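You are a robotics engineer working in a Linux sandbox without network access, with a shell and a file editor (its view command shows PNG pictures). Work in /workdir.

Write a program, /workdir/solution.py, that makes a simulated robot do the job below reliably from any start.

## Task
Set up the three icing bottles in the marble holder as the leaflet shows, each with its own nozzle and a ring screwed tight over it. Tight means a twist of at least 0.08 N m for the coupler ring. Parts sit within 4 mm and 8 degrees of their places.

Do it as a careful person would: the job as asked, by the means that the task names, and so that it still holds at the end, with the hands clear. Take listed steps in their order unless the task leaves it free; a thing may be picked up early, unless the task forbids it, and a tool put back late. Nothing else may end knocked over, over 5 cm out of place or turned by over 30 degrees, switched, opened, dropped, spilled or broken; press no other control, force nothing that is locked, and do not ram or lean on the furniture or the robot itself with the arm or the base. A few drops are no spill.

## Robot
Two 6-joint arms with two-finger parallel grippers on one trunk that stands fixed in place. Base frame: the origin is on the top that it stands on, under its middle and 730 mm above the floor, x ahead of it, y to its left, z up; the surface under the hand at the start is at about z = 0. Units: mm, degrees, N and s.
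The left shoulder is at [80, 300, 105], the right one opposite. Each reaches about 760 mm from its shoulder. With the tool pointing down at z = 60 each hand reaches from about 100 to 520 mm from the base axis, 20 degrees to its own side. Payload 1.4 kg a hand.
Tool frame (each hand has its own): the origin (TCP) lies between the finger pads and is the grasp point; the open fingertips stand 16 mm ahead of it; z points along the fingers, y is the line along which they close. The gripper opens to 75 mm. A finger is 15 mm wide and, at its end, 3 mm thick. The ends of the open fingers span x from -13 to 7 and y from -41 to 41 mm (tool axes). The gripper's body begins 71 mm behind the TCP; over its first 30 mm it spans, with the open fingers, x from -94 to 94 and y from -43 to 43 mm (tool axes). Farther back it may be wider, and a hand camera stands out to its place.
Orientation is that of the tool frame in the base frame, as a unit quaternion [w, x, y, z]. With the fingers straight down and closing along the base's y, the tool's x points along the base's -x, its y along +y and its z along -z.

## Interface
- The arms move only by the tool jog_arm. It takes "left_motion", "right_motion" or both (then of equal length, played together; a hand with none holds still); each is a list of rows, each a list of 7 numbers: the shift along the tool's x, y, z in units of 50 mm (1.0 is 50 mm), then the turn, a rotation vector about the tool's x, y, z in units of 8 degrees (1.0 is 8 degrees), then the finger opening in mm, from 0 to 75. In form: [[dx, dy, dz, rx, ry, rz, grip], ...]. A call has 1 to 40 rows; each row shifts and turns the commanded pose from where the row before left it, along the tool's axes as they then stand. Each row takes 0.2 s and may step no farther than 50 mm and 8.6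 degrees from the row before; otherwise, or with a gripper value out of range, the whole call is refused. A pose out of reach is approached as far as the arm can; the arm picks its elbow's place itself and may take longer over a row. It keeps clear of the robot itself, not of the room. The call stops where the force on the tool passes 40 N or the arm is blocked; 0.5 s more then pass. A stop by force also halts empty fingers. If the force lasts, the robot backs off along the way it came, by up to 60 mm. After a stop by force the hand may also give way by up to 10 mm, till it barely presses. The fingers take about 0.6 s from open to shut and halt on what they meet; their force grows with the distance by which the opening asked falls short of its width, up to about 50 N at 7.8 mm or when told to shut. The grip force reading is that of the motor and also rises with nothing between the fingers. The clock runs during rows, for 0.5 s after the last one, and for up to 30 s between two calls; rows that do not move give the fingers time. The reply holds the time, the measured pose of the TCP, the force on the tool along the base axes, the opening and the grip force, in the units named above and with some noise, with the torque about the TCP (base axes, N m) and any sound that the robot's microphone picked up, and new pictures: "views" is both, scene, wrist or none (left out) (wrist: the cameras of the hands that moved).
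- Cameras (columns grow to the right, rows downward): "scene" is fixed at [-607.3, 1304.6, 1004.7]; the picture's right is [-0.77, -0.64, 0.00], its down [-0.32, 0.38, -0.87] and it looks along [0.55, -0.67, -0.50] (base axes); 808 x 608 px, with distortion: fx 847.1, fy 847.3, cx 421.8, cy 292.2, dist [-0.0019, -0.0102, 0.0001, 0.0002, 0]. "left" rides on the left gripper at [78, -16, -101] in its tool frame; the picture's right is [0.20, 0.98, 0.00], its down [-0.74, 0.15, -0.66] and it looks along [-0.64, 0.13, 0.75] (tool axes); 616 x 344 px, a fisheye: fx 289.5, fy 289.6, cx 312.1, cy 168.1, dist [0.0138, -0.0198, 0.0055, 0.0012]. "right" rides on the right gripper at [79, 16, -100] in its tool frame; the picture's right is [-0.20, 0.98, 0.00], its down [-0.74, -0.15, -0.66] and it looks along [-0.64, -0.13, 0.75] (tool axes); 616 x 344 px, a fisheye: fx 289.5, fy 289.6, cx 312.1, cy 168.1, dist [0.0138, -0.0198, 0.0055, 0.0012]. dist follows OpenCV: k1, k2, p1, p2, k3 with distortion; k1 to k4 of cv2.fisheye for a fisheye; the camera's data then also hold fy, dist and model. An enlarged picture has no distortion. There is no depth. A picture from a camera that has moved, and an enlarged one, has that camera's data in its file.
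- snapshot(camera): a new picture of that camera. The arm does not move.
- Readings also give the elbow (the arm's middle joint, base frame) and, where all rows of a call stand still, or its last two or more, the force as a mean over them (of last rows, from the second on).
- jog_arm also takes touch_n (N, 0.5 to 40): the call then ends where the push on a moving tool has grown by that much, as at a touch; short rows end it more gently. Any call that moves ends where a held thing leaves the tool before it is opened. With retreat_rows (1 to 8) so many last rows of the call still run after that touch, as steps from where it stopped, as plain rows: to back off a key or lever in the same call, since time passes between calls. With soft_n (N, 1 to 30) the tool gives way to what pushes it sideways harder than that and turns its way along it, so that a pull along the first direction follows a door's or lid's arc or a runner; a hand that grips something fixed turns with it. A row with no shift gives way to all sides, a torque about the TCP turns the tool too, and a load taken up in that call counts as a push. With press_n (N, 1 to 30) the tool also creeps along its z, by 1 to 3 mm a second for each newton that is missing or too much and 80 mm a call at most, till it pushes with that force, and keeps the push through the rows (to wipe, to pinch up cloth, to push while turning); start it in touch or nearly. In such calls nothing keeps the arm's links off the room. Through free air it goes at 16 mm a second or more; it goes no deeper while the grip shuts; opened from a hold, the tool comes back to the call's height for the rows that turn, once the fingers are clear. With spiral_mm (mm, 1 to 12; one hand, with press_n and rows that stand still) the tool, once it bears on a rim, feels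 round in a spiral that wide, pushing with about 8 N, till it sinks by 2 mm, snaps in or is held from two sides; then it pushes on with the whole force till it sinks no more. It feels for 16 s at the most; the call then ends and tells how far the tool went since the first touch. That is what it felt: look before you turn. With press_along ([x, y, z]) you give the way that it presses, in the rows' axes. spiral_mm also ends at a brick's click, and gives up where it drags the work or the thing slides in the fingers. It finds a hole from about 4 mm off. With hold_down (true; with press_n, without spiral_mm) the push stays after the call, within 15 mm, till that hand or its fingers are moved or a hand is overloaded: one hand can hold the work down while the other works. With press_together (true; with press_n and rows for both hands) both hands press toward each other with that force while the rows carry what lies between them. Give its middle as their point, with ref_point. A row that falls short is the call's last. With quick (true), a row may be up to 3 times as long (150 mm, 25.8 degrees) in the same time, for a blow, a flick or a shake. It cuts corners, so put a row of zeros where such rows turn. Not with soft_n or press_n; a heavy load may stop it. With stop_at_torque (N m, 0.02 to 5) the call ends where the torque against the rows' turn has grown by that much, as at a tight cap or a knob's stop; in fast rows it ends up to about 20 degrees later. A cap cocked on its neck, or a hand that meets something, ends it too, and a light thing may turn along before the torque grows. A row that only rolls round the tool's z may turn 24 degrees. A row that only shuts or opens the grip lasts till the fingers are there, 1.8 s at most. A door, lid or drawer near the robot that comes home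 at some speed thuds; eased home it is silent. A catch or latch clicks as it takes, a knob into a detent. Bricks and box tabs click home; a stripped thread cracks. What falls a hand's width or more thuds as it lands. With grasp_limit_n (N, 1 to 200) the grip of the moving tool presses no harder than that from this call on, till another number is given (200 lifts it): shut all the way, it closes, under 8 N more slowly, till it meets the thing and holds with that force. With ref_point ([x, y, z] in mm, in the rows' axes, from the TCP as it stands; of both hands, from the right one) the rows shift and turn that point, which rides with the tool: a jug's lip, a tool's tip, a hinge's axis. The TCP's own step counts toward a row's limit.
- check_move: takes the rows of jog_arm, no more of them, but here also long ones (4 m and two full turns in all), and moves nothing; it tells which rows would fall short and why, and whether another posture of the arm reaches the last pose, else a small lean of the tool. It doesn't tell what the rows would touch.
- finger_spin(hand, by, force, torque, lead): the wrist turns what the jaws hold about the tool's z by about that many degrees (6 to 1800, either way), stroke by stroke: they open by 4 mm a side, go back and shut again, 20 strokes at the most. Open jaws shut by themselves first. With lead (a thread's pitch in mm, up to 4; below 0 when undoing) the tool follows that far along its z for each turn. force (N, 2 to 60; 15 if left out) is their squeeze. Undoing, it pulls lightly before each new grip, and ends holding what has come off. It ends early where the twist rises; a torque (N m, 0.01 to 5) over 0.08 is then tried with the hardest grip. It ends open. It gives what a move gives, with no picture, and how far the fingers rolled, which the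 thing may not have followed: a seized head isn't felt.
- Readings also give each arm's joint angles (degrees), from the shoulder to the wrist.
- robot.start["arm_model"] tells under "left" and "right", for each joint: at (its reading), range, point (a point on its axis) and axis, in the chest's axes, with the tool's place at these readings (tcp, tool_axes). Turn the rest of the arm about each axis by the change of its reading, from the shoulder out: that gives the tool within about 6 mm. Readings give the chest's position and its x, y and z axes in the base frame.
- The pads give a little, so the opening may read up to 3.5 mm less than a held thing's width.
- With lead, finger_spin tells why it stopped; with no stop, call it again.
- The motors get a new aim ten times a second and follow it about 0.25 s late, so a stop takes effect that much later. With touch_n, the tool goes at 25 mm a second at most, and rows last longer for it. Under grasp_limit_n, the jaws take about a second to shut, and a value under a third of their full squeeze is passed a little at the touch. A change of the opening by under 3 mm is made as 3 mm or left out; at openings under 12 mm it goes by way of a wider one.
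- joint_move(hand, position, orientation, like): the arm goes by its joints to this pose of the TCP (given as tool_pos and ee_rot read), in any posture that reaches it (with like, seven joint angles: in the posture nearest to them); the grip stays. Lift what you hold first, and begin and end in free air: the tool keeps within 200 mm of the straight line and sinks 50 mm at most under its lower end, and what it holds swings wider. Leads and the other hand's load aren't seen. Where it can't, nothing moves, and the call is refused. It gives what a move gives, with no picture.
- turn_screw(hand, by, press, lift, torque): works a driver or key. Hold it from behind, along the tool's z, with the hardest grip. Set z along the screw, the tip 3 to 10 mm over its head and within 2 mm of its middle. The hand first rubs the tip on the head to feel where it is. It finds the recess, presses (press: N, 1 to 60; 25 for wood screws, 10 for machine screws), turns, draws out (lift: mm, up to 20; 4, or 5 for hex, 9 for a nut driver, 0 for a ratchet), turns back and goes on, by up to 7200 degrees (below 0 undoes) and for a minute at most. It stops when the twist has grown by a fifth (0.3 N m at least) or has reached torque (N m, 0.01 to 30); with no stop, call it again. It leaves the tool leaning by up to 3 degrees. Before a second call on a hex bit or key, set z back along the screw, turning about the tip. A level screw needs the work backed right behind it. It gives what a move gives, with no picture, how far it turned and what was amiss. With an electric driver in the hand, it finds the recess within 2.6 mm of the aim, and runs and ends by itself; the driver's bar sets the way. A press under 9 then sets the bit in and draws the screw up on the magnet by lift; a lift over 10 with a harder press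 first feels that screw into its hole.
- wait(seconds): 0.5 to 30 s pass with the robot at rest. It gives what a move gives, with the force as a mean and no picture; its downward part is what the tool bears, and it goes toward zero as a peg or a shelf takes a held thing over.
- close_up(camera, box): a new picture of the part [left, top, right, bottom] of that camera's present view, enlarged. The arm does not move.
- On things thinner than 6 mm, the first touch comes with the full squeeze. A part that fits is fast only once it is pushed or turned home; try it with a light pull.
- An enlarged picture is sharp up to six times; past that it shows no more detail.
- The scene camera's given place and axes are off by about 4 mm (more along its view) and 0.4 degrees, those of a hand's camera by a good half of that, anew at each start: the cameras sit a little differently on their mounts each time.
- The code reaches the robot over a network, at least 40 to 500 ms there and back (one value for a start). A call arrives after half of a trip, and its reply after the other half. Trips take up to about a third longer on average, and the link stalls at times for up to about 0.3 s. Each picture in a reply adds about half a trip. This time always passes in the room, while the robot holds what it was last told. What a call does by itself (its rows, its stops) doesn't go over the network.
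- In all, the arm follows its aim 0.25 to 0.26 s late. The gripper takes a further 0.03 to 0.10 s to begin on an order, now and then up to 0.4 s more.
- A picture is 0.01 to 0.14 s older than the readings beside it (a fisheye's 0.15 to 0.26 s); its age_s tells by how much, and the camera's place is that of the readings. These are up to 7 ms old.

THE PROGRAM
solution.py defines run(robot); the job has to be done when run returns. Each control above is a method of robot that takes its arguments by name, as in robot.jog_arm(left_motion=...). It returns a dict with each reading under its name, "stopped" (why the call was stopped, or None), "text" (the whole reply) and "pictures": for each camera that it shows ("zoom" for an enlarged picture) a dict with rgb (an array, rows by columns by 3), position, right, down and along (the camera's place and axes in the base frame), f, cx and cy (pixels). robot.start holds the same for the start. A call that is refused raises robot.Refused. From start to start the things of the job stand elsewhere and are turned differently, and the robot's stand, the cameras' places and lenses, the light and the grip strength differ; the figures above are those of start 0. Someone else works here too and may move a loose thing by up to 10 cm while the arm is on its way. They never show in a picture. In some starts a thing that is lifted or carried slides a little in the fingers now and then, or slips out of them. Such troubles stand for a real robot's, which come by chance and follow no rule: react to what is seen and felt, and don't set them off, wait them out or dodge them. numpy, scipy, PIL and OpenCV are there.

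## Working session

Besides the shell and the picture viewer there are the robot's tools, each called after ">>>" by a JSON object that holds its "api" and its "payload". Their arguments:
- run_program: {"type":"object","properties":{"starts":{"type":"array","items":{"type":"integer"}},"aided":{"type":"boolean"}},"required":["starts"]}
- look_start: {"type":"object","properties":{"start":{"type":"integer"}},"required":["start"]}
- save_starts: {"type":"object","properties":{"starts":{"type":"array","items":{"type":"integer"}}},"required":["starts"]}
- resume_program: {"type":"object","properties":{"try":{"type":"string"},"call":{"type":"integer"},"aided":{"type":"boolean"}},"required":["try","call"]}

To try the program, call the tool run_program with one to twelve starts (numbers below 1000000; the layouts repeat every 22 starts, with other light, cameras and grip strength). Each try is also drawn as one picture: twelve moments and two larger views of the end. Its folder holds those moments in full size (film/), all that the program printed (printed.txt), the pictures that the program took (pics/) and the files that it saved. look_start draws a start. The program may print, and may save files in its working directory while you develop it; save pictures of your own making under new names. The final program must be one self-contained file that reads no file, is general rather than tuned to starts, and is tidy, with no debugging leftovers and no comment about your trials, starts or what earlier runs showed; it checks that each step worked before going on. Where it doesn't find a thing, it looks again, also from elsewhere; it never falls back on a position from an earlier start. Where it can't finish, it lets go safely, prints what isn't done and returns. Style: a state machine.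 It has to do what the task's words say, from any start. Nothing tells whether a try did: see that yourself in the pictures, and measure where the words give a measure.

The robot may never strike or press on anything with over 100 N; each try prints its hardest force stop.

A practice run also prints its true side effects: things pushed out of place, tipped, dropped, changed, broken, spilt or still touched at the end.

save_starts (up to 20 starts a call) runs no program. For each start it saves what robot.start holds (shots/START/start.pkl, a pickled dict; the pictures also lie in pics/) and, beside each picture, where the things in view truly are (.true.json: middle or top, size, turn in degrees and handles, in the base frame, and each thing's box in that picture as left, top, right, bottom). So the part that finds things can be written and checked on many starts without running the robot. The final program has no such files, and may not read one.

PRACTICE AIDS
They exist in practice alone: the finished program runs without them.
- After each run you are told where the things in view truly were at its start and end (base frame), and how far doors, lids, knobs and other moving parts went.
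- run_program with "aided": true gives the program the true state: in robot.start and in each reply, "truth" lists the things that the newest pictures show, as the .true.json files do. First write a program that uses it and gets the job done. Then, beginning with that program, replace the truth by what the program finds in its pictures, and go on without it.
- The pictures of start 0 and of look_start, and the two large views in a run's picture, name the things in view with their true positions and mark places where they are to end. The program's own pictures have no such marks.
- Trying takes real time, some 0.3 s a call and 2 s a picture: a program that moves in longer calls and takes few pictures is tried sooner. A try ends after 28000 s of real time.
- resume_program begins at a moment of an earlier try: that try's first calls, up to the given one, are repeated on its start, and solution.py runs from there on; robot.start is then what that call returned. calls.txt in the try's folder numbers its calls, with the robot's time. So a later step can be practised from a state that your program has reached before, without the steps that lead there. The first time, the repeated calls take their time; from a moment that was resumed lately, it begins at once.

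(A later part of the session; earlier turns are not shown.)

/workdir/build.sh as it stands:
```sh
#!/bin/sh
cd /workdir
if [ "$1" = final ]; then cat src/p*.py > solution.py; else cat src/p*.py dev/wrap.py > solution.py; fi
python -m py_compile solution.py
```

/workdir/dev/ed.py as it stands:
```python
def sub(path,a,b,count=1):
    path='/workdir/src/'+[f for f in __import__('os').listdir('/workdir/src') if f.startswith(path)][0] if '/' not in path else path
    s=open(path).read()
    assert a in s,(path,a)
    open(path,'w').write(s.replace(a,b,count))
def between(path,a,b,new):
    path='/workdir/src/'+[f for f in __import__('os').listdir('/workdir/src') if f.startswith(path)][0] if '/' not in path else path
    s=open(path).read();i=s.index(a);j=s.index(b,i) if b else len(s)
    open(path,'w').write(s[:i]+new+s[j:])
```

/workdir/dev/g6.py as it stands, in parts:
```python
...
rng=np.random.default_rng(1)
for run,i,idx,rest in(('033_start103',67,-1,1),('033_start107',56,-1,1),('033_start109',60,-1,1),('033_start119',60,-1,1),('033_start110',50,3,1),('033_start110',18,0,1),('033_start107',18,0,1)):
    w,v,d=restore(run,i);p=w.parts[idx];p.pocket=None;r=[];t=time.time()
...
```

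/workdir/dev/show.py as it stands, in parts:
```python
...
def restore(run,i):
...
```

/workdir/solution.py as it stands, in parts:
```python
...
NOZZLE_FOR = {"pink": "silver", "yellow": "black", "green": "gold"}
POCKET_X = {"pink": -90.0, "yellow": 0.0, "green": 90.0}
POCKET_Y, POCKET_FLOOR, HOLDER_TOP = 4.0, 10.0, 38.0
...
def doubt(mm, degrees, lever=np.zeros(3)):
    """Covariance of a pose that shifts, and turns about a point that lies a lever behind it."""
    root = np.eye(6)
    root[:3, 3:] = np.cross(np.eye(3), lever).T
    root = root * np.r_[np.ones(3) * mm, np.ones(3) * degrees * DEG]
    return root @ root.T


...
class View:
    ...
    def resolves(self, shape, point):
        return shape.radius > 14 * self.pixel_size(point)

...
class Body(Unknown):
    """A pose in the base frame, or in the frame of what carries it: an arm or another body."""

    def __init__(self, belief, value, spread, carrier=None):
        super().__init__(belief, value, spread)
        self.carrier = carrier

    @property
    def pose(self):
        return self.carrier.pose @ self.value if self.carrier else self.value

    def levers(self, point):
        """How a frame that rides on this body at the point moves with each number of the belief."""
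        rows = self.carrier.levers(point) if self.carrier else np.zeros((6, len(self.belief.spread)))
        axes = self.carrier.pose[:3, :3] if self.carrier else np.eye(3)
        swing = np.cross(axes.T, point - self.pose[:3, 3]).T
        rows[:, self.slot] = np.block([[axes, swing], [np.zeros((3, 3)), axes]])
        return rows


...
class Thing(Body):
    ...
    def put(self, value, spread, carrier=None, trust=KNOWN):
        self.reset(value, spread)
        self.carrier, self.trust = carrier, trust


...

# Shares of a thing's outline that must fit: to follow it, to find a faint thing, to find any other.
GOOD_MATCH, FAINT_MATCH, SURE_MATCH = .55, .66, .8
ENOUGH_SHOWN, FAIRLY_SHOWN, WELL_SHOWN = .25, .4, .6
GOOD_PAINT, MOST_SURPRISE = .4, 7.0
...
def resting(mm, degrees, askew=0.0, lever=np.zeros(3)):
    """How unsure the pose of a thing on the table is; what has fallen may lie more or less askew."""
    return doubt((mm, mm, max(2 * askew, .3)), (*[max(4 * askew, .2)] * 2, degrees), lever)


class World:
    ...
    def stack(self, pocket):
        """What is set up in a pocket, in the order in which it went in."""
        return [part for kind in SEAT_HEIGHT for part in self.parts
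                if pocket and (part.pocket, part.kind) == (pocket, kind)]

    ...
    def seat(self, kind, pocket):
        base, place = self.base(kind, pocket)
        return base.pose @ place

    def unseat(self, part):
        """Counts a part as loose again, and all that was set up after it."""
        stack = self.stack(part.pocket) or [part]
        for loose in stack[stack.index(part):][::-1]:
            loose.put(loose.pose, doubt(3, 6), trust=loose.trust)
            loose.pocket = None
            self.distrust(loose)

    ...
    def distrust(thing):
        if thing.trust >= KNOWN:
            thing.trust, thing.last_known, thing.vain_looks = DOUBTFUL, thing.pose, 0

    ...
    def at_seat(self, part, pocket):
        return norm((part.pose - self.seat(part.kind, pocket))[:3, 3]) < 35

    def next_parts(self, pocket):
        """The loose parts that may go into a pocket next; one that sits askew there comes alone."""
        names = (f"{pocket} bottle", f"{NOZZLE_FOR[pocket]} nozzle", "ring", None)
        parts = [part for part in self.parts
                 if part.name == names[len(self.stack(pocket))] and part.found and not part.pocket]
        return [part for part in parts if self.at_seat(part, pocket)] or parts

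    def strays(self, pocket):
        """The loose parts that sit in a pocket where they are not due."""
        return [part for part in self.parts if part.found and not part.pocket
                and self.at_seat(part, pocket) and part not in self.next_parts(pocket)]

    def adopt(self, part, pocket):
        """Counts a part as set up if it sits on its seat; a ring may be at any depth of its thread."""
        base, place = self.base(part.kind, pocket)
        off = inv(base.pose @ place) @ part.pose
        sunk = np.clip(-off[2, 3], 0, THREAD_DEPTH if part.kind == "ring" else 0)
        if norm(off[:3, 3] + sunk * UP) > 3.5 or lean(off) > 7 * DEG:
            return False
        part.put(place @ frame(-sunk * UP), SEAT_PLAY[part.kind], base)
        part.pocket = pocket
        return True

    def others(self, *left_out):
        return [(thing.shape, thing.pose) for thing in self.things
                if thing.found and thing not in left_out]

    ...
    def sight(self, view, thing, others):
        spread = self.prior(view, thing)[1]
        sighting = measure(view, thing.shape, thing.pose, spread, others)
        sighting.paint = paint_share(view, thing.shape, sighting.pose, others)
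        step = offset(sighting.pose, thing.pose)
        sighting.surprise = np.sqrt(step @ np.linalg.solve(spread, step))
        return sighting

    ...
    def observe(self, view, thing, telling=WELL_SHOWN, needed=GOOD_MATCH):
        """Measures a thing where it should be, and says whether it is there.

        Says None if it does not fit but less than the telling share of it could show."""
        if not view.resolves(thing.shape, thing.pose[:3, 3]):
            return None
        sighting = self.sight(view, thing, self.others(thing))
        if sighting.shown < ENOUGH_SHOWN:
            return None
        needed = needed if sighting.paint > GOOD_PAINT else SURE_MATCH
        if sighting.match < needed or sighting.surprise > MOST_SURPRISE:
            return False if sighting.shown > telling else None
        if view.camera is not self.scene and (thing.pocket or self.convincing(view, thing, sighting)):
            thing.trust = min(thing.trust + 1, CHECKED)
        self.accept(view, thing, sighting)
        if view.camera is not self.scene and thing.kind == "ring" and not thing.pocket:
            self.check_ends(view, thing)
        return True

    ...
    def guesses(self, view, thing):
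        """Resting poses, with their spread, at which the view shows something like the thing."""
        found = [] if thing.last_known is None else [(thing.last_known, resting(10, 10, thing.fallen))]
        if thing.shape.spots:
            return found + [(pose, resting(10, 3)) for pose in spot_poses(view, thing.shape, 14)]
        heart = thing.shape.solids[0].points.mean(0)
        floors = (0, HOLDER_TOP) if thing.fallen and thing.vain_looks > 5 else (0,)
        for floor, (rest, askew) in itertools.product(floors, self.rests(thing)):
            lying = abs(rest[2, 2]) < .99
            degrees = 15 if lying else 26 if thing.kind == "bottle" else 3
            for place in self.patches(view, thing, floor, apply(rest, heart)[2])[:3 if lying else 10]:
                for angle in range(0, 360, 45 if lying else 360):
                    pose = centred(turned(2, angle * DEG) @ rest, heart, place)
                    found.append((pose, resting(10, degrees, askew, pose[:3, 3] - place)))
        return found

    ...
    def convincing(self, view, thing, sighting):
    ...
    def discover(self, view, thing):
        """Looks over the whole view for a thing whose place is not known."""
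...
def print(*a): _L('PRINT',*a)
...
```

```bash
cd /workdir/dev; export OMP_NUM_THREADS=1; cat > e54.py <<'EOF'
from ed import *
sub('p8','''            return False if sighting.shown > telling else None
''','''            covered = thing.pocket and sighting.paint > GOOD_PAINT and PART_MATCH < sighting.match < needed
            return False if sighting.shown > telling and not covered else None
''')
sub('p8','''        Says None if it does not fit but less than the telling share of it could show."""''',
'''        Says None if it does not fit but less than the telling share of it could show, or if it
        is set up and fits in part, as when something has fallen on it."""''')
sub('p8','''# Shares of a thing's outline that must fit: to follow it, to find a faint thing, to find any other.
GOOD_MATCH, FAINT_MATCH, SURE_MATCH = .55, .66, .8''','''# Shares of an outline that must fit: not to miss a thing, to follow it, to find a faint one, or any other.
PART_MATCH, GOOD_MATCH, FAINT_MATCH, SURE_MATCH = .38, .55, .66, .8''')
between('p8','    def next_parts','        return [part for part in parts if self.at_seat','''    def due(self, pocket):
        """The name of the part that goes into a pocket next."""
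        return (f"{pocket} bottle", f"{NOZZLE_FOR[pocket]} nozzle", "ring", None)[len(self.stack(pocket))]

    def next_parts(self, pocket):
        """The loose parts that may go into a pocket next; one that sits askew there comes alone."""
        parts = [part for part in self.parts if part.name == self.due(pocket) and part.loose]
''')
between('p8','        return [part for part in self.parts if part.found and not part.pocket\n','    def adopt','''        return [part for part in self.parts
                if part.name != self.due(pocket) and part.loose and self.at_seat(part, pocket)]

''')
sub('p5','''    @property
    def middle(self):''','''    @property
    def loose(self):
        return self.found and not self.pocket

    @property
    def middle(self):''')
sub('p8','''        for loose in stack[stack.index(part):][::-1]:
            loose.put(loose.pose, doubt(3, 6), trust=loose.trust)
            loose.pocket = None
            self.distrust(loose)''','''        for upper in stack[stack.index(part):][::-1]:
            upper.put(upper.pose, doubt(4, 8), trust=upper.trust)
            upper.pocket = None
            self.distrust(upper)''')
between('p8','''        found = [] if thing.last_known is None''','''        if thing.shape.spots:''','''        likely = [thing.last_known] + [self.seat(thing.kind, pocket) for pocket in POCKET_X
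                                       if thing.fallen and thing.name == self.due(pocket)]
        found = [(pose, resting(10, 10, 3 if pose[2, 3] > HOLDER_TOP else thing.fallen))
                 for pose in likely if pose is not None]
''')
EOF
python e54.py; cd ..; ./build.sh final; awk 'length>110' solution.py; python -m pyflakes solution.py; cd dev
cat > k8.py <<'EOF'
from show import *
# carry the ring's belief along recorded views; also look for phantoms on empty seats
for i in (10,11,17,28,29,30,55,56,57):
    w,v,d=restore('045_start151',i);o=[]
    for p in w.stack('pink'): o.append((p.name,w.observe(v,p)))
    r=next(p for p in w.parts if p.kind=='ring' and not p.pocket);r.last_known=None;r.vain_looks=0
    if not r.found: o.append((w.discover(v,r),r.found and r.middle))
    print(i,o)
n=k=0
for run in ('030_start100','033_start109','033_start117','029_start90'):
    for i in range(20,90,3):
        try: w,v,d=restore(run,i)
        except FileNotFoundError: break
        for pk in POCKET_X:
            for p in w.next_parts(pk)[:1]:
                if any(q.loose and norm(q.middle-w.seat(p.kind,pk)[:3,3])<110 and q.middle[2]>60 for q in w.parts): continue
                w.probe.shape=p.shape;w.probe.put(w.seat(p.kind,pk),resting(10,10,3 if p.kind!='bottle' else 1));s=w.sight(v,w.probe,w.others(p))
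                if s.shown>.6 and v.resolves(p.shape,s.pose[:3,3]):
                    n+=1
                    if w.convincing(v,p,s): k+=1;print(run,i,p.name,pk,s.match)
print(n,k)
EOF
time python k8.py
```

```text
10 [('pink bottle', True), ('silver nozzle', None), (False, False)]
11 [('pink bottle', True), ('silver nozzle', True), (False, False)]
17 [('pink bottle', True), ('silver nozzle', None), (False, False)]
28 [('pink bottle', True), ('silver nozzle', True), (False, False)]
29 [('pink bottle', True), ('silver nozzle', True), (False, False)]
30 [('pink bottle', True), ('silver nozzle', None), (True, array([466.99,  26.39, 123.24]))]
55 [('pink bottle', True), (False, False)]
56 [('pink bottle', None), (False, False)]
57 [('pink bottle', None), (False, False)]
22 0
python3.13: No module named pyflakes

real	0m19.794s
user	0m19.107s
sys	0m0.561s
```

```bash
cd /workdir; ./build.sh final; cp solution.py dev/final_046.py; tail -3 solution.py; grep -c "development wrapper" solution.py
```

```text
def run(robot):
    Job(robot).run()
0
```

>>> {"api": "run_program", "payload": {"starts": [158,159,160,161,162,163,164,165,166,167,168]}}

```text
start 158: the program ran to its end; ended at 915 s after 391 calls; force stops 0; side effects: none; picture: runs/046_start158/film.png
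truly, at the start (base frame, mm): marble bottle holder middle [381.0, 84.0, 19.0], turned -42.0 degrees; pink icing bottle middle [646.0, 405.0, 56.0], turned 148.0 degrees; silver star nozzle middle [410.0, -65.0, 21.0], turned 36.0 degrees; yellow icing bottle middle [704.0, 217.0, 56.0], turned -84.0 degrees; black round nozzle middle [442.0, 230.0, 21.0], turned 47.0 degrees; green icing bottle middle [610.0, 310.0, 56.0], turned -151.0 degrees; gold fluted nozzle middle [313.0, -81.0, 21.0], turned 2.0 degrees; coupler ring middle [486.0, 167.0, 9.0], turned 106.0 degrees; coupler ring middle [147.0, -200.0, 9.0], turned -38.0 degrees; coupler ring middle [251.0, 78.0, 9.0], turned -13.0 degrees; leaflet middle [630.0, -102.0, 133.0], turned -122.0 degrees
truly, at the end (base frame, mm): marble bottle holder middle [381.0, 84.0, 19.0], turned -42.0 degrees; pink icing bottle middle [316.0, 147.0, 66.0], turned 135.0 degrees; silver star nozzle middle [317.0, 147.0, 133.0], turned 61.0 degrees; yellow icing bottle middle [383.0, 87.0, 66.0], turned -135.0 degrees; black round nozzle middle [383.0, 87.0, 133.0], turned 17.0 degrees; green icing bottle middle [450.0, 27.0, 66.0], turned 135.0 degrees; gold fluted nozzle middle [450.0, 27.0, 133.0], turned -93.0 degrees; coupler ring middle [450.0, 27.0, 109.0], turned -117.0 degrees; coupler ring middle [316.0, 147.0, 109.0], turned 75.0 degrees; coupler ring middle [383.0, 87.0, 109.0], turned -29.0 degrees

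start 159: the program ran to its end; ended at 966 s after 394 calls; force stops 0; side effects: none; picture: runs/046_start159/film.png
truly, at the start (base frame, mm): marble bottle holder middle [310.0, 210.0, 19.0], turned 158.0 degrees; pink icing bottle middle [279.0, 363.0, 56.0], turned -111.0 degrees; silver star nozzle middle [383.0, -265.0, 21.0], turned -4.0 degrees; yellow icing bottle middle [488.0, 417.0, 56.0], turned -160.0 degrees; black round nozzle middle [515.0, -99.0, 21.0], turned 165.0 degrees; green icing bottle middle [256.0, 532.0, 56.0], turned 137.0 degrees; gold fluted nozzle middle [420.0, 40.0, 21.0], turned 155.0 degrees; coupler ring middle [407.0, -154.0, 9.0], turned 162.0 degrees; coupler ring middle [448.0, -24.0, 9.0], turned -89.0 degrees; coupler ring middle [248.0, 60.0, 9.0], turned -41.0 degrees; leaflet middle [723.0, 3.0, 133.0], turned -77.0 degrees
truly, at the end (base frame, mm): marble bottle holder middle [310.0, 210.0, 19.0], turned 158.0 degrees; pink icing bottle middle [392.0, 172.0, 66.0], turned -116.0 degrees; silver star nozzle middle [392.0, 172.0, 133.0], turned 43.0 degrees; yellow icing bottle middle [309.0, 207.0, 66.0], turned 154.0 degrees; black round nozzle middle [309.0, 207.0, 133.0], turned -175.0 degrees; green icing bottle middle [226.0, 241.0, 66.0], turned 64.0 degrees; gold fluted nozzle middle [226.0, 241.0, 133.0], turned 173.0 degrees; coupler ring middle [226.0, 241.0, 109.0], turned -160.0 degrees; coupler ring middle [309.0, 207.0, 109.0], turned -71.0 degrees; coupler ring middle [392.0, 172.0, 109.0], turned -12.0 degrees
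Setback in grasp: the left arm was stopped: stopped in row 6 (left hand): the held thing left the tool; the commanded pose is now the measured one

start 160: the program ran to its end; ended at 836 s after 378 calls; force stops 0; side effects: none; picture: runs/046_start160/film.png
truly, at the start (base frame, mm): marble bottle holder middle [360.0, 174.0, 19.0], turned 71.0 degrees; pink icing bottle middle [422.0, 494.0, 56.0], turned -145.0 degrees; silver star nozzle middle [426.0, -131.0, 21.0], turned -148.0 degrees; yellow icing bottle middle [380.0, 397.0, 56.0], turned 157.0 degrees; black round nozzle middle [483.0, 102.0, 21.0], turned -41.0 degrees; green icing bottle middle [558.0, 351.0, 56.0], turned -57.0 degrees; gold fluted nozzle middle [339.0, -242.0, 21.0], turned -177.0 degrees; coupler ring middle [360.0, -42.0, 9.0], turned -3.0 degrees; coupler ring middle [456.0, -195.0, 9.0], turned -36.0 degrees; coupler ring middle [304.0, -86.0, 9.0], turned -164.0 degrees; leaflet middle [741.0, 81.0, 133.0], turned -93.0 degrees
truly, at the end (base frame, mm): marble bottle holder middle [360.0, 174.0, 19.0], turned 71.0 degrees; pink icing bottle middle [326.0, 90.0, 66.0], turned 157.0 degrees; silver star nozzle middle [326.0, 90.0, 133.0], turned -115.0 degrees; yellow icing bottle middle [356.0, 175.0, 66.0], turned 158.0 degrees; black round nozzle middle [356.0, 175.0, 133.0], turned -79.0 degrees; green icing bottle middle [386.0, 260.0, 66.0], turned -113.0 degrees; gold fluted nozzle middle [386.0, 260.0, 133.0], turned -133.0 degrees; coupler ring middle [326.0, 90.0, 109.0], turned 6.0 degrees; coupler ring middle [356.0, 175.0, 109.0], turned 14.0 degrees; coupler ring middle [386.0, 260.0, 109.0], turned -113.0 degrees
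Setback in approach: the gold nozzle is not where it was

start 161: the program ran to its end; ended at 849 s after 379 calls; force stops 0; side effects: none; picture: runs/046_start161/film.png
truly, at the start (base frame, mm): marble bottle holder middle [441.0, 92.0, 19.0], turned -132.0 degrees; pink icing bottle middle [402.0, 232.0, 56.0], turned -5.0 degrees; silver star nozzle middle [336.0, 267.0, 21.0], turned -11.0 degrees; yellow icing bottle middle [622.0, 105.0, 56.0], turned -83.0 degrees; black round nozzle middle [442.0, -51.0, 21.0], turned -56.0 degrees; green icing bottle middle [559.0, 363.0, 56.0], turned 83.0 degrees; gold fluted nozzle middle [259.0, -31.0, 21.0], turned 136.0 degrees; coupler ring middle [324.0, -50.0, 9.0], turned 150.0 degrees; coupler ring middle [288.0, -248.0, 9.0], turned -153.0 degrees; coupler ring middle [172.0, 3.0, 9.0], turned 3.0 degrees; leaflet middle [731.0, -33.0, 133.0], turned -136.0 degrees
truly, at the end (base frame, mm): marble bottle holder middle [441.0, 93.0, 19.0], turned -132.0 degrees; pink icing bottle middle [503.0, 157.0, 66.0], turned -45.0 degrees; silver star nozzle middle [503.0, 157.0, 133.0], turned -21.0 degrees; yellow icing bottle middle [444.0, 90.0, 66.0], turned -135.0 degrees; black round nozzle middle [443.0, 89.0, 133.0], turned -59.0 degrees; green icing bottle middle [384.0, 23.0, 66.0], turned 45.0 degrees; gold fluted nozzle middle [384.0, 22.0, 133.0], turned 123.0 degrees; coupler ring middle [384.0, 23.0, 109.0], turned 149.0 degrees; coupler ring middle [444.0, 90.0, 109.0], turned -120.0 degrees; coupler ring middle [503.0, 157.0, 109.0], turned 61.0 degrees

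start 162: the program ran to its end; ended at 1004 s after 413 calls; force stops 0; side effects: none; picture: runs/046_start162/film.png
truly, at the start (base frame, mm): marble bottle holder middle [496.0, 223.0, 19.0], turned -164.0 degrees; pink icing bottle middle [418.0, 522.0, 56.0], turned 54.0 degrees; silver star nozzle middle [474.0, -76.0, 21.0], turned -23.0 degrees; yellow icing bottle middle [622.0, 481.0, 56.0], turned -36.0 degrees; black round nozzle middle [509.0, -261.0, 21.0], turned 47.0 degrees; green icing bottle middle [292.0, 386.0, 56.0], turned -152.0 degrees; gold fluted nozzle middle [375.0, -182.0, 21.0], turned -150.0 degrees; coupler ring middle [371.0, 86.0, 9.0], turned 132.0 degrees; coupler ring middle [485.0, 98.0, 9.0], turned 39.0 degrees; coupler ring middle [448.0, -140.0, 9.0], turned 43.0 degrees
truly, at the end (base frame, mm): marble bottle holder middle [496.0, 223.0, 19.0], turned -164.0 degrees; pink icing bottle middle [583.0, 245.0, 66.0], turned 13.0 degrees; silver star nozzle middle [584.0, 245.0, 133.0], turned 21.0 degrees; yellow icing bottle middle [497.0, 219.0, 66.0], turned -77.0 degrees; black round nozzle middle [497.0, 219.0, 133.0], turned 159.0 degrees; green icing bottle middle [411.0, 194.0, 66.0], turned -167.0 degrees; gold fluted nozzle middle [411.0, 194.0, 133.0], turned -115.0 degrees; coupler ring middle [497.0, 219.0, 109.0], turned 162.0 degrees; coupler ring middle [583.0, 245.0, 109.0], turned 43.0 degrees; coupler ring middle [411.0, 194.0, 109.0], turned 72.0 degrees

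start 163: the program ran to its end; ended at 779 s after 361 calls; force stops 0; side effects: none; picture: runs/046_start163/film.png
truly, at the start (base frame, mm): marble bottle holder middle [269.0, 141.0, 19.0], turned 152.0 degrees; pink icing bottle middle [307.0, 590.0, 56.0], turned 104.0 degrees; silver star nozzle middle [387.0, -167.0, 21.0], turned 76.0 degrees; yellow icing bottle middle [358.0, 333.0, 56.0], turned 105.0 degrees; black round nozzle middle [467.0, 90.0, 21.0], turned -10.0 degrees; green icing bottle middle [440.0, 415.0, 56.0], turned -85.0 degrees; gold fluted nozzle middle [495.0, -14.0, 21.0], turned -90.0 degrees; coupler ring middle [275.0, -53.0, 9.0], turned -171.0 degrees; coupler ring middle [381.0, -36.0, 9.0], turned 30.0 degrees; coupler ring middle [498.0, 174.0, 9.0], turned -13.0 degrees; leaflet middle [725.0, 236.0, 133.0], turned -101.0 degrees
truly, at the end (base frame, mm): marble bottle holder middle [269.0, 141.0, 19.0], turned 152.0 degrees; pink icing bottle middle [346.0, 95.0, 66.0], turned 58.0 degrees; silver star nozzle middle [346.0, 96.0, 133.0], turned 105.0 degrees; yellow icing bottle middle [267.0, 138.0, 66.0], turned 58.0 degrees; black round nozzle middle [267.0, 138.0, 133.0], turned -17.0 degrees; green icing bottle middle [188.0, 181.0, 66.0], turned -122.0 degrees; gold fluted nozzle middle [188.0, 180.0, 133.0], turned -97.0 degrees; coupler ring middle [188.0, 181.0, 109.0], turned -151.0 degrees; coupler ring middle [346.0, 95.0, 109.0], turned 43.0 degrees; coupler ring middle [267.0, 138.0, 109.0], turned -47.0 degrees

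start 164: the program ran to its end; ended at 1212 s after 493 calls; force stops 0; side effects: none; picture: runs/046_start164/film.png
truly, at the start (base frame, mm): marble bottle holder middle [456.0, -180.0, 19.0], turned 49.0 degrees; pink icing bottle middle [739.0, -38.0, 56.0], turned 123.0 degrees; silver star nozzle middle [256.0, -16.0, 21.0], turned -28.0 degrees; yellow icing bottle middle [720.0, -322.0, 56.0], turned -112.0 degrees; black round nozzle middle [156.0, -45.0, 21.0], turned -99.0 degrees; green icing bottle middle [506.0, 16.0, 56.0], turned 113.0 degrees; gold fluted nozzle middle [238.0, -234.0, 21.0], turned -131.0 degrees; coupler ring middle [164.0, -110.0, 9.0], turned 42.0 degrees; coupler ring middle [359.0, 12.0, 9.0], turned -49.0 degrees; coupler ring middle [-2.0, -117.0, 9.0], turned 143.0 degrees; leaflet middle [400.0, -451.0, 133.0], turned 177.0 degrees
truly, at the end (base frame, mm): marble bottle holder middle [456.0, -180.0, 19.0], turned 49.0 degrees; pink icing bottle middle [395.0, -245.0, 66.0], turned 46.0 degrees; silver star nozzle middle [395.0, -245.0, 133.0], turned -80.0 degrees; yellow icing bottle middle [453.0, -177.0, 66.0], turned -44.0 degrees; black round nozzle middle [453.0, -177.0, 133.0], turned -139.0 degrees; green icing bottle middle [512.0, -109.0, 66.0], turned 136.0 degrees; gold fluted nozzle middle [513.0, -109.0, 133.0], turned -165.0 degrees; coupler ring middle [453.0, -177.0, 109.0], turned -1.0 degrees; coupler ring middle [512.0, -109.0, 109.0], turned 154.0 degrees; coupler ring middle [395.0, -245.0, 109.0], turned 60.0 degrees; leaflet middle [400.0, -451.0, 133.0], turned 177.0 degrees
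Setback in carry: the right arm was stopped: stopped in row 5 (right hand): the held thing left the tool; the commanded pose is now the measured one
Setback in grasp: the pink bottle is not held well: the opening is 0.0 mm
Setback in approach: the black nozzle is not where it was

start 165: the program ran to its end; ended at 783 s after 371 calls; force stops 0; side effects: none; picture: runs/046_start165/film.png
truly, at the start (base frame, mm): marble bottle holder middle [376.0, 125.0, 19.0], turned -135.0 degrees; pink icing bottle middle [446.0, 329.0, 56.0], turned 51.0 degrees; silver star nozzle middle [326.0, -128.0, 21.0], turned -128.0 degrees; yellow icing bottle middle [533.0, 138.0, 56.0], turned -112.0 degrees; black round nozzle middle [194.0, -37.0, 21.0], turned -13.0 degrees; green icing bottle middle [500.0, 44.0, 56.0], turned 29.0 degrees; gold fluted nozzle middle [113.0, -115.0, 21.0], turned -28.0 degrees; coupler ring middle [320.0, 218.0, 9.0], turned 180.0 degrees; coupler ring middle [378.0, -14.0, 9.0], turned 133.0 degrees; coupler ring middle [438.0, -44.0, 9.0], turned 41.0 degrees; leaflet middle [614.0, -159.0, 133.0], turned -142.0 degrees
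truly, at the end (base frame, mm): marble bottle holder middle [376.0, 125.0, 19.0], turned -135.0 degrees; pink icing bottle middle [442.0, 185.0, 66.0], turned 42.0 degrees; silver star nozzle middle [442.0, 185.0, 133.0], turned -73.0 degrees; yellow icing bottle middle [379.0, 122.0, 66.0], turned -138.0 degrees; black round nozzle middle [379.0, 122.0, 133.0], turned 12.0 degrees; green icing bottle middle [315.0, 58.0, 66.0], turned 42.0 degrees; gold fluted nozzle middle [314.0, 58.0, 133.0], turned 29.0 degrees; coupler ring middle [379.0, 122.0, 109.0], turned 147.0 degrees; coupler ring middle [315.0, 58.0, 109.0], turned 102.0 degrees; coupler ring middle [442.0, 185.0, 109.0], turned 42.0 degrees

start 166: the program ran to its end; ended at 1119 s after 445 calls; force stops 0; side effects: none; picture: runs/046_start166/film.png
truly, at the start (base frame, mm): marble bottle holder middle [335.0, 163.0, 19.0], turned 7.0 degrees; pink icing bottle middle [400.0, 421.0, 56.0], turned 1.0 degrees; silver star nozzle middle [463.0, 58.0, 21.0], turned 42.0 degrees; yellow icing bottle middle [126.0, 501.0, 56.0], turned 43.0 degrees; black round nozzle middle [413.0, -119.0, 21.0], turned -17.0 degrees; green icing bottle middle [440.0, 323.0, 56.0], turned -149.0 degrees; gold fluted nozzle middle [465.0, -106.0, 21.0], turned -167.0 degrees; coupler ring middle [468.0, -189.0, 9.0], turned 87.0 degrees; coupler ring middle [384.0, 42.0, 9.0], turned -112.0 degrees; coupler ring middle [155.0, -111.0, 9.0], turned 24.0 degrees; leaflet middle [660.0, 210.0, 133.0], turned -89.0 degrees
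truly, at the end (base frame, mm): marble bottle holder middle [335.0, 163.0, 19.0], turned 7.0 degrees; pink icing bottle middle [245.0, 156.0, 66.0], turned 4.0 degrees; silver star nozzle middle [245.0, 156.0, 133.0], turned 25.0 degrees; yellow icing bottle middle [334.0, 167.0, 66.0], turned 4.0 degrees; black round nozzle middle [334.0, 167.0, 133.0], turned 9.0 degrees; green icing bottle middle [423.0, 179.0, 66.0], turned -176.0 degrees; gold fluted nozzle middle [424.0, 179.0, 133.0], turned 163.0 degrees; coupler ring middle [245.0, 156.0, 109.0], turned 138.0 degrees; coupler ring middle [423.0, 179.0, 109.0], turned -101.0 degrees; coupler ring middle [334.0, 167.0, 109.0], turned 79.0 degrees
Setback in search: not found: yellow bottle, ring

start 167: the program ran to its end; ended at 950 s after 456 calls; force stops 0; side effects: none; picture: runs/046_start167/film.png
truly, at the start (base frame, mm): marble bottle holder middle [483.0, -17.0, 19.0], turned -145.0 degrees; pink icing bottle middle [629.0, 173.0, 56.0], turned -57.0 degrees; silver star nozzle middle [197.0, -57.0, 21.0], turned -167.0 degrees; yellow icing bottle middle [544.0, 395.0, 56.0], turned -110.0 degrees; black round nozzle middle [271.0, -47.0, 21.0], turned 46.0 degrees; green icing bottle middle [463.0, 168.0, 56.0], turned 117.0 degrees; gold fluted nozzle middle [446.0, 95.0, 21.0], turned -67.0 degrees; coupler ring middle [138.0, -29.0, 9.0], turned -21.0 degrees; coupler ring middle [150.0, -145.0, 9.0], turned 179.0 degrees; coupler ring middle [351.0, 199.0, 9.0], turned 51.0 degrees; leaflet middle [661.0, -141.0, 133.0], turned -139.0 degrees
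truly, at the end (base frame, mm): marble bottle holder middle [483.0, -17.0, 19.0], turned -145.0 degrees; pink icing bottle middle [559.0, 32.0, 66.0], turned 32.0 degrees; silver star nozzle middle [559.0, 32.0, 133.0], turned -149.0 degrees; yellow icing bottle middle [485.0, -20.0, 66.0], turned -148.0 degrees; black round nozzle middle [486.0, -20.0, 133.0], turned 15.0 degrees; green icing bottle middle [412.0, -72.0, 66.0], turned 32.0 degrees; gold fluted nozzle middle [412.0, -72.0, 133.0], turned -75.0 degrees; coupler ring middle [485.0, -20.0, 109.0], turned -59.0 degrees; coupler ring middle [559.0, 32.0, 109.0], turned -135.0 degrees; coupler ring middle [412.0, -72.0, 109.0], turned 32.0 degrees

start 168: the program ran to its end; ended at 908 s after 380 calls; force stops 0; side effects: none; picture: runs/046_start168/film.png
truly, at the start (base frame, mm): marble bottle holder middle [351.0, 239.0, 19.0], turned 40.0 degrees; pink icing bottle middle [574.0, 475.0, 56.0], turned 162.0 degrees; silver star nozzle middle [107.0, 12.0, 21.0], turned 23.0 degrees; yellow icing bottle middle [421.0, 142.0, 56.0], turned -136.0 degrees; black round nozzle middle [313.0, -120.0, 21.0], turned 136.0 degrees; green icing bottle middle [701.0, 448.0, 56.0], turned 49.0 degrees; gold fluted nozzle middle [227.0, -29.0, 21.0], turned 163.0 degrees; coupler ring middle [185.0, 108.0, 9.0], turned 109.0 degrees; coupler ring middle [268.0, -196.0, 9.0], turned 145.0 degrees; coupler ring middle [456.0, 94.0, 9.0], turned 43.0 degrees; leaflet middle [594.0, -119.0, 133.0], turned -140.0 degrees
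truly, at the end (base frame, mm): marble bottle holder middle [351.0, 239.0, 19.0], turned 40.0 degrees; pink icing bottle middle [281.0, 184.0, 66.0], turned 129.0 degrees; silver star nozzle middle [280.0, 185.0, 133.0], turned 139.0 degrees; yellow icing bottle middle [349.0, 243.0, 66.0], turned -143.0 degrees; black round nozzle middle [350.0, 243.0, 133.0], turned -172.0 degrees; green icing bottle middle [418.0, 301.0, 66.0], turned -53.0 degrees; gold fluted nozzle middle [417.0, 301.0, 133.0], turned -146.0 degrees; coupler ring middle [418.0, 301.0, 109.0], turned 150.0 degrees; coupler ring middle [281.0, 184.0, 109.0], turned 174.0 degrees; coupler ring middle [349.0, 243.0, 109.0], turned 66.0 degrees
```

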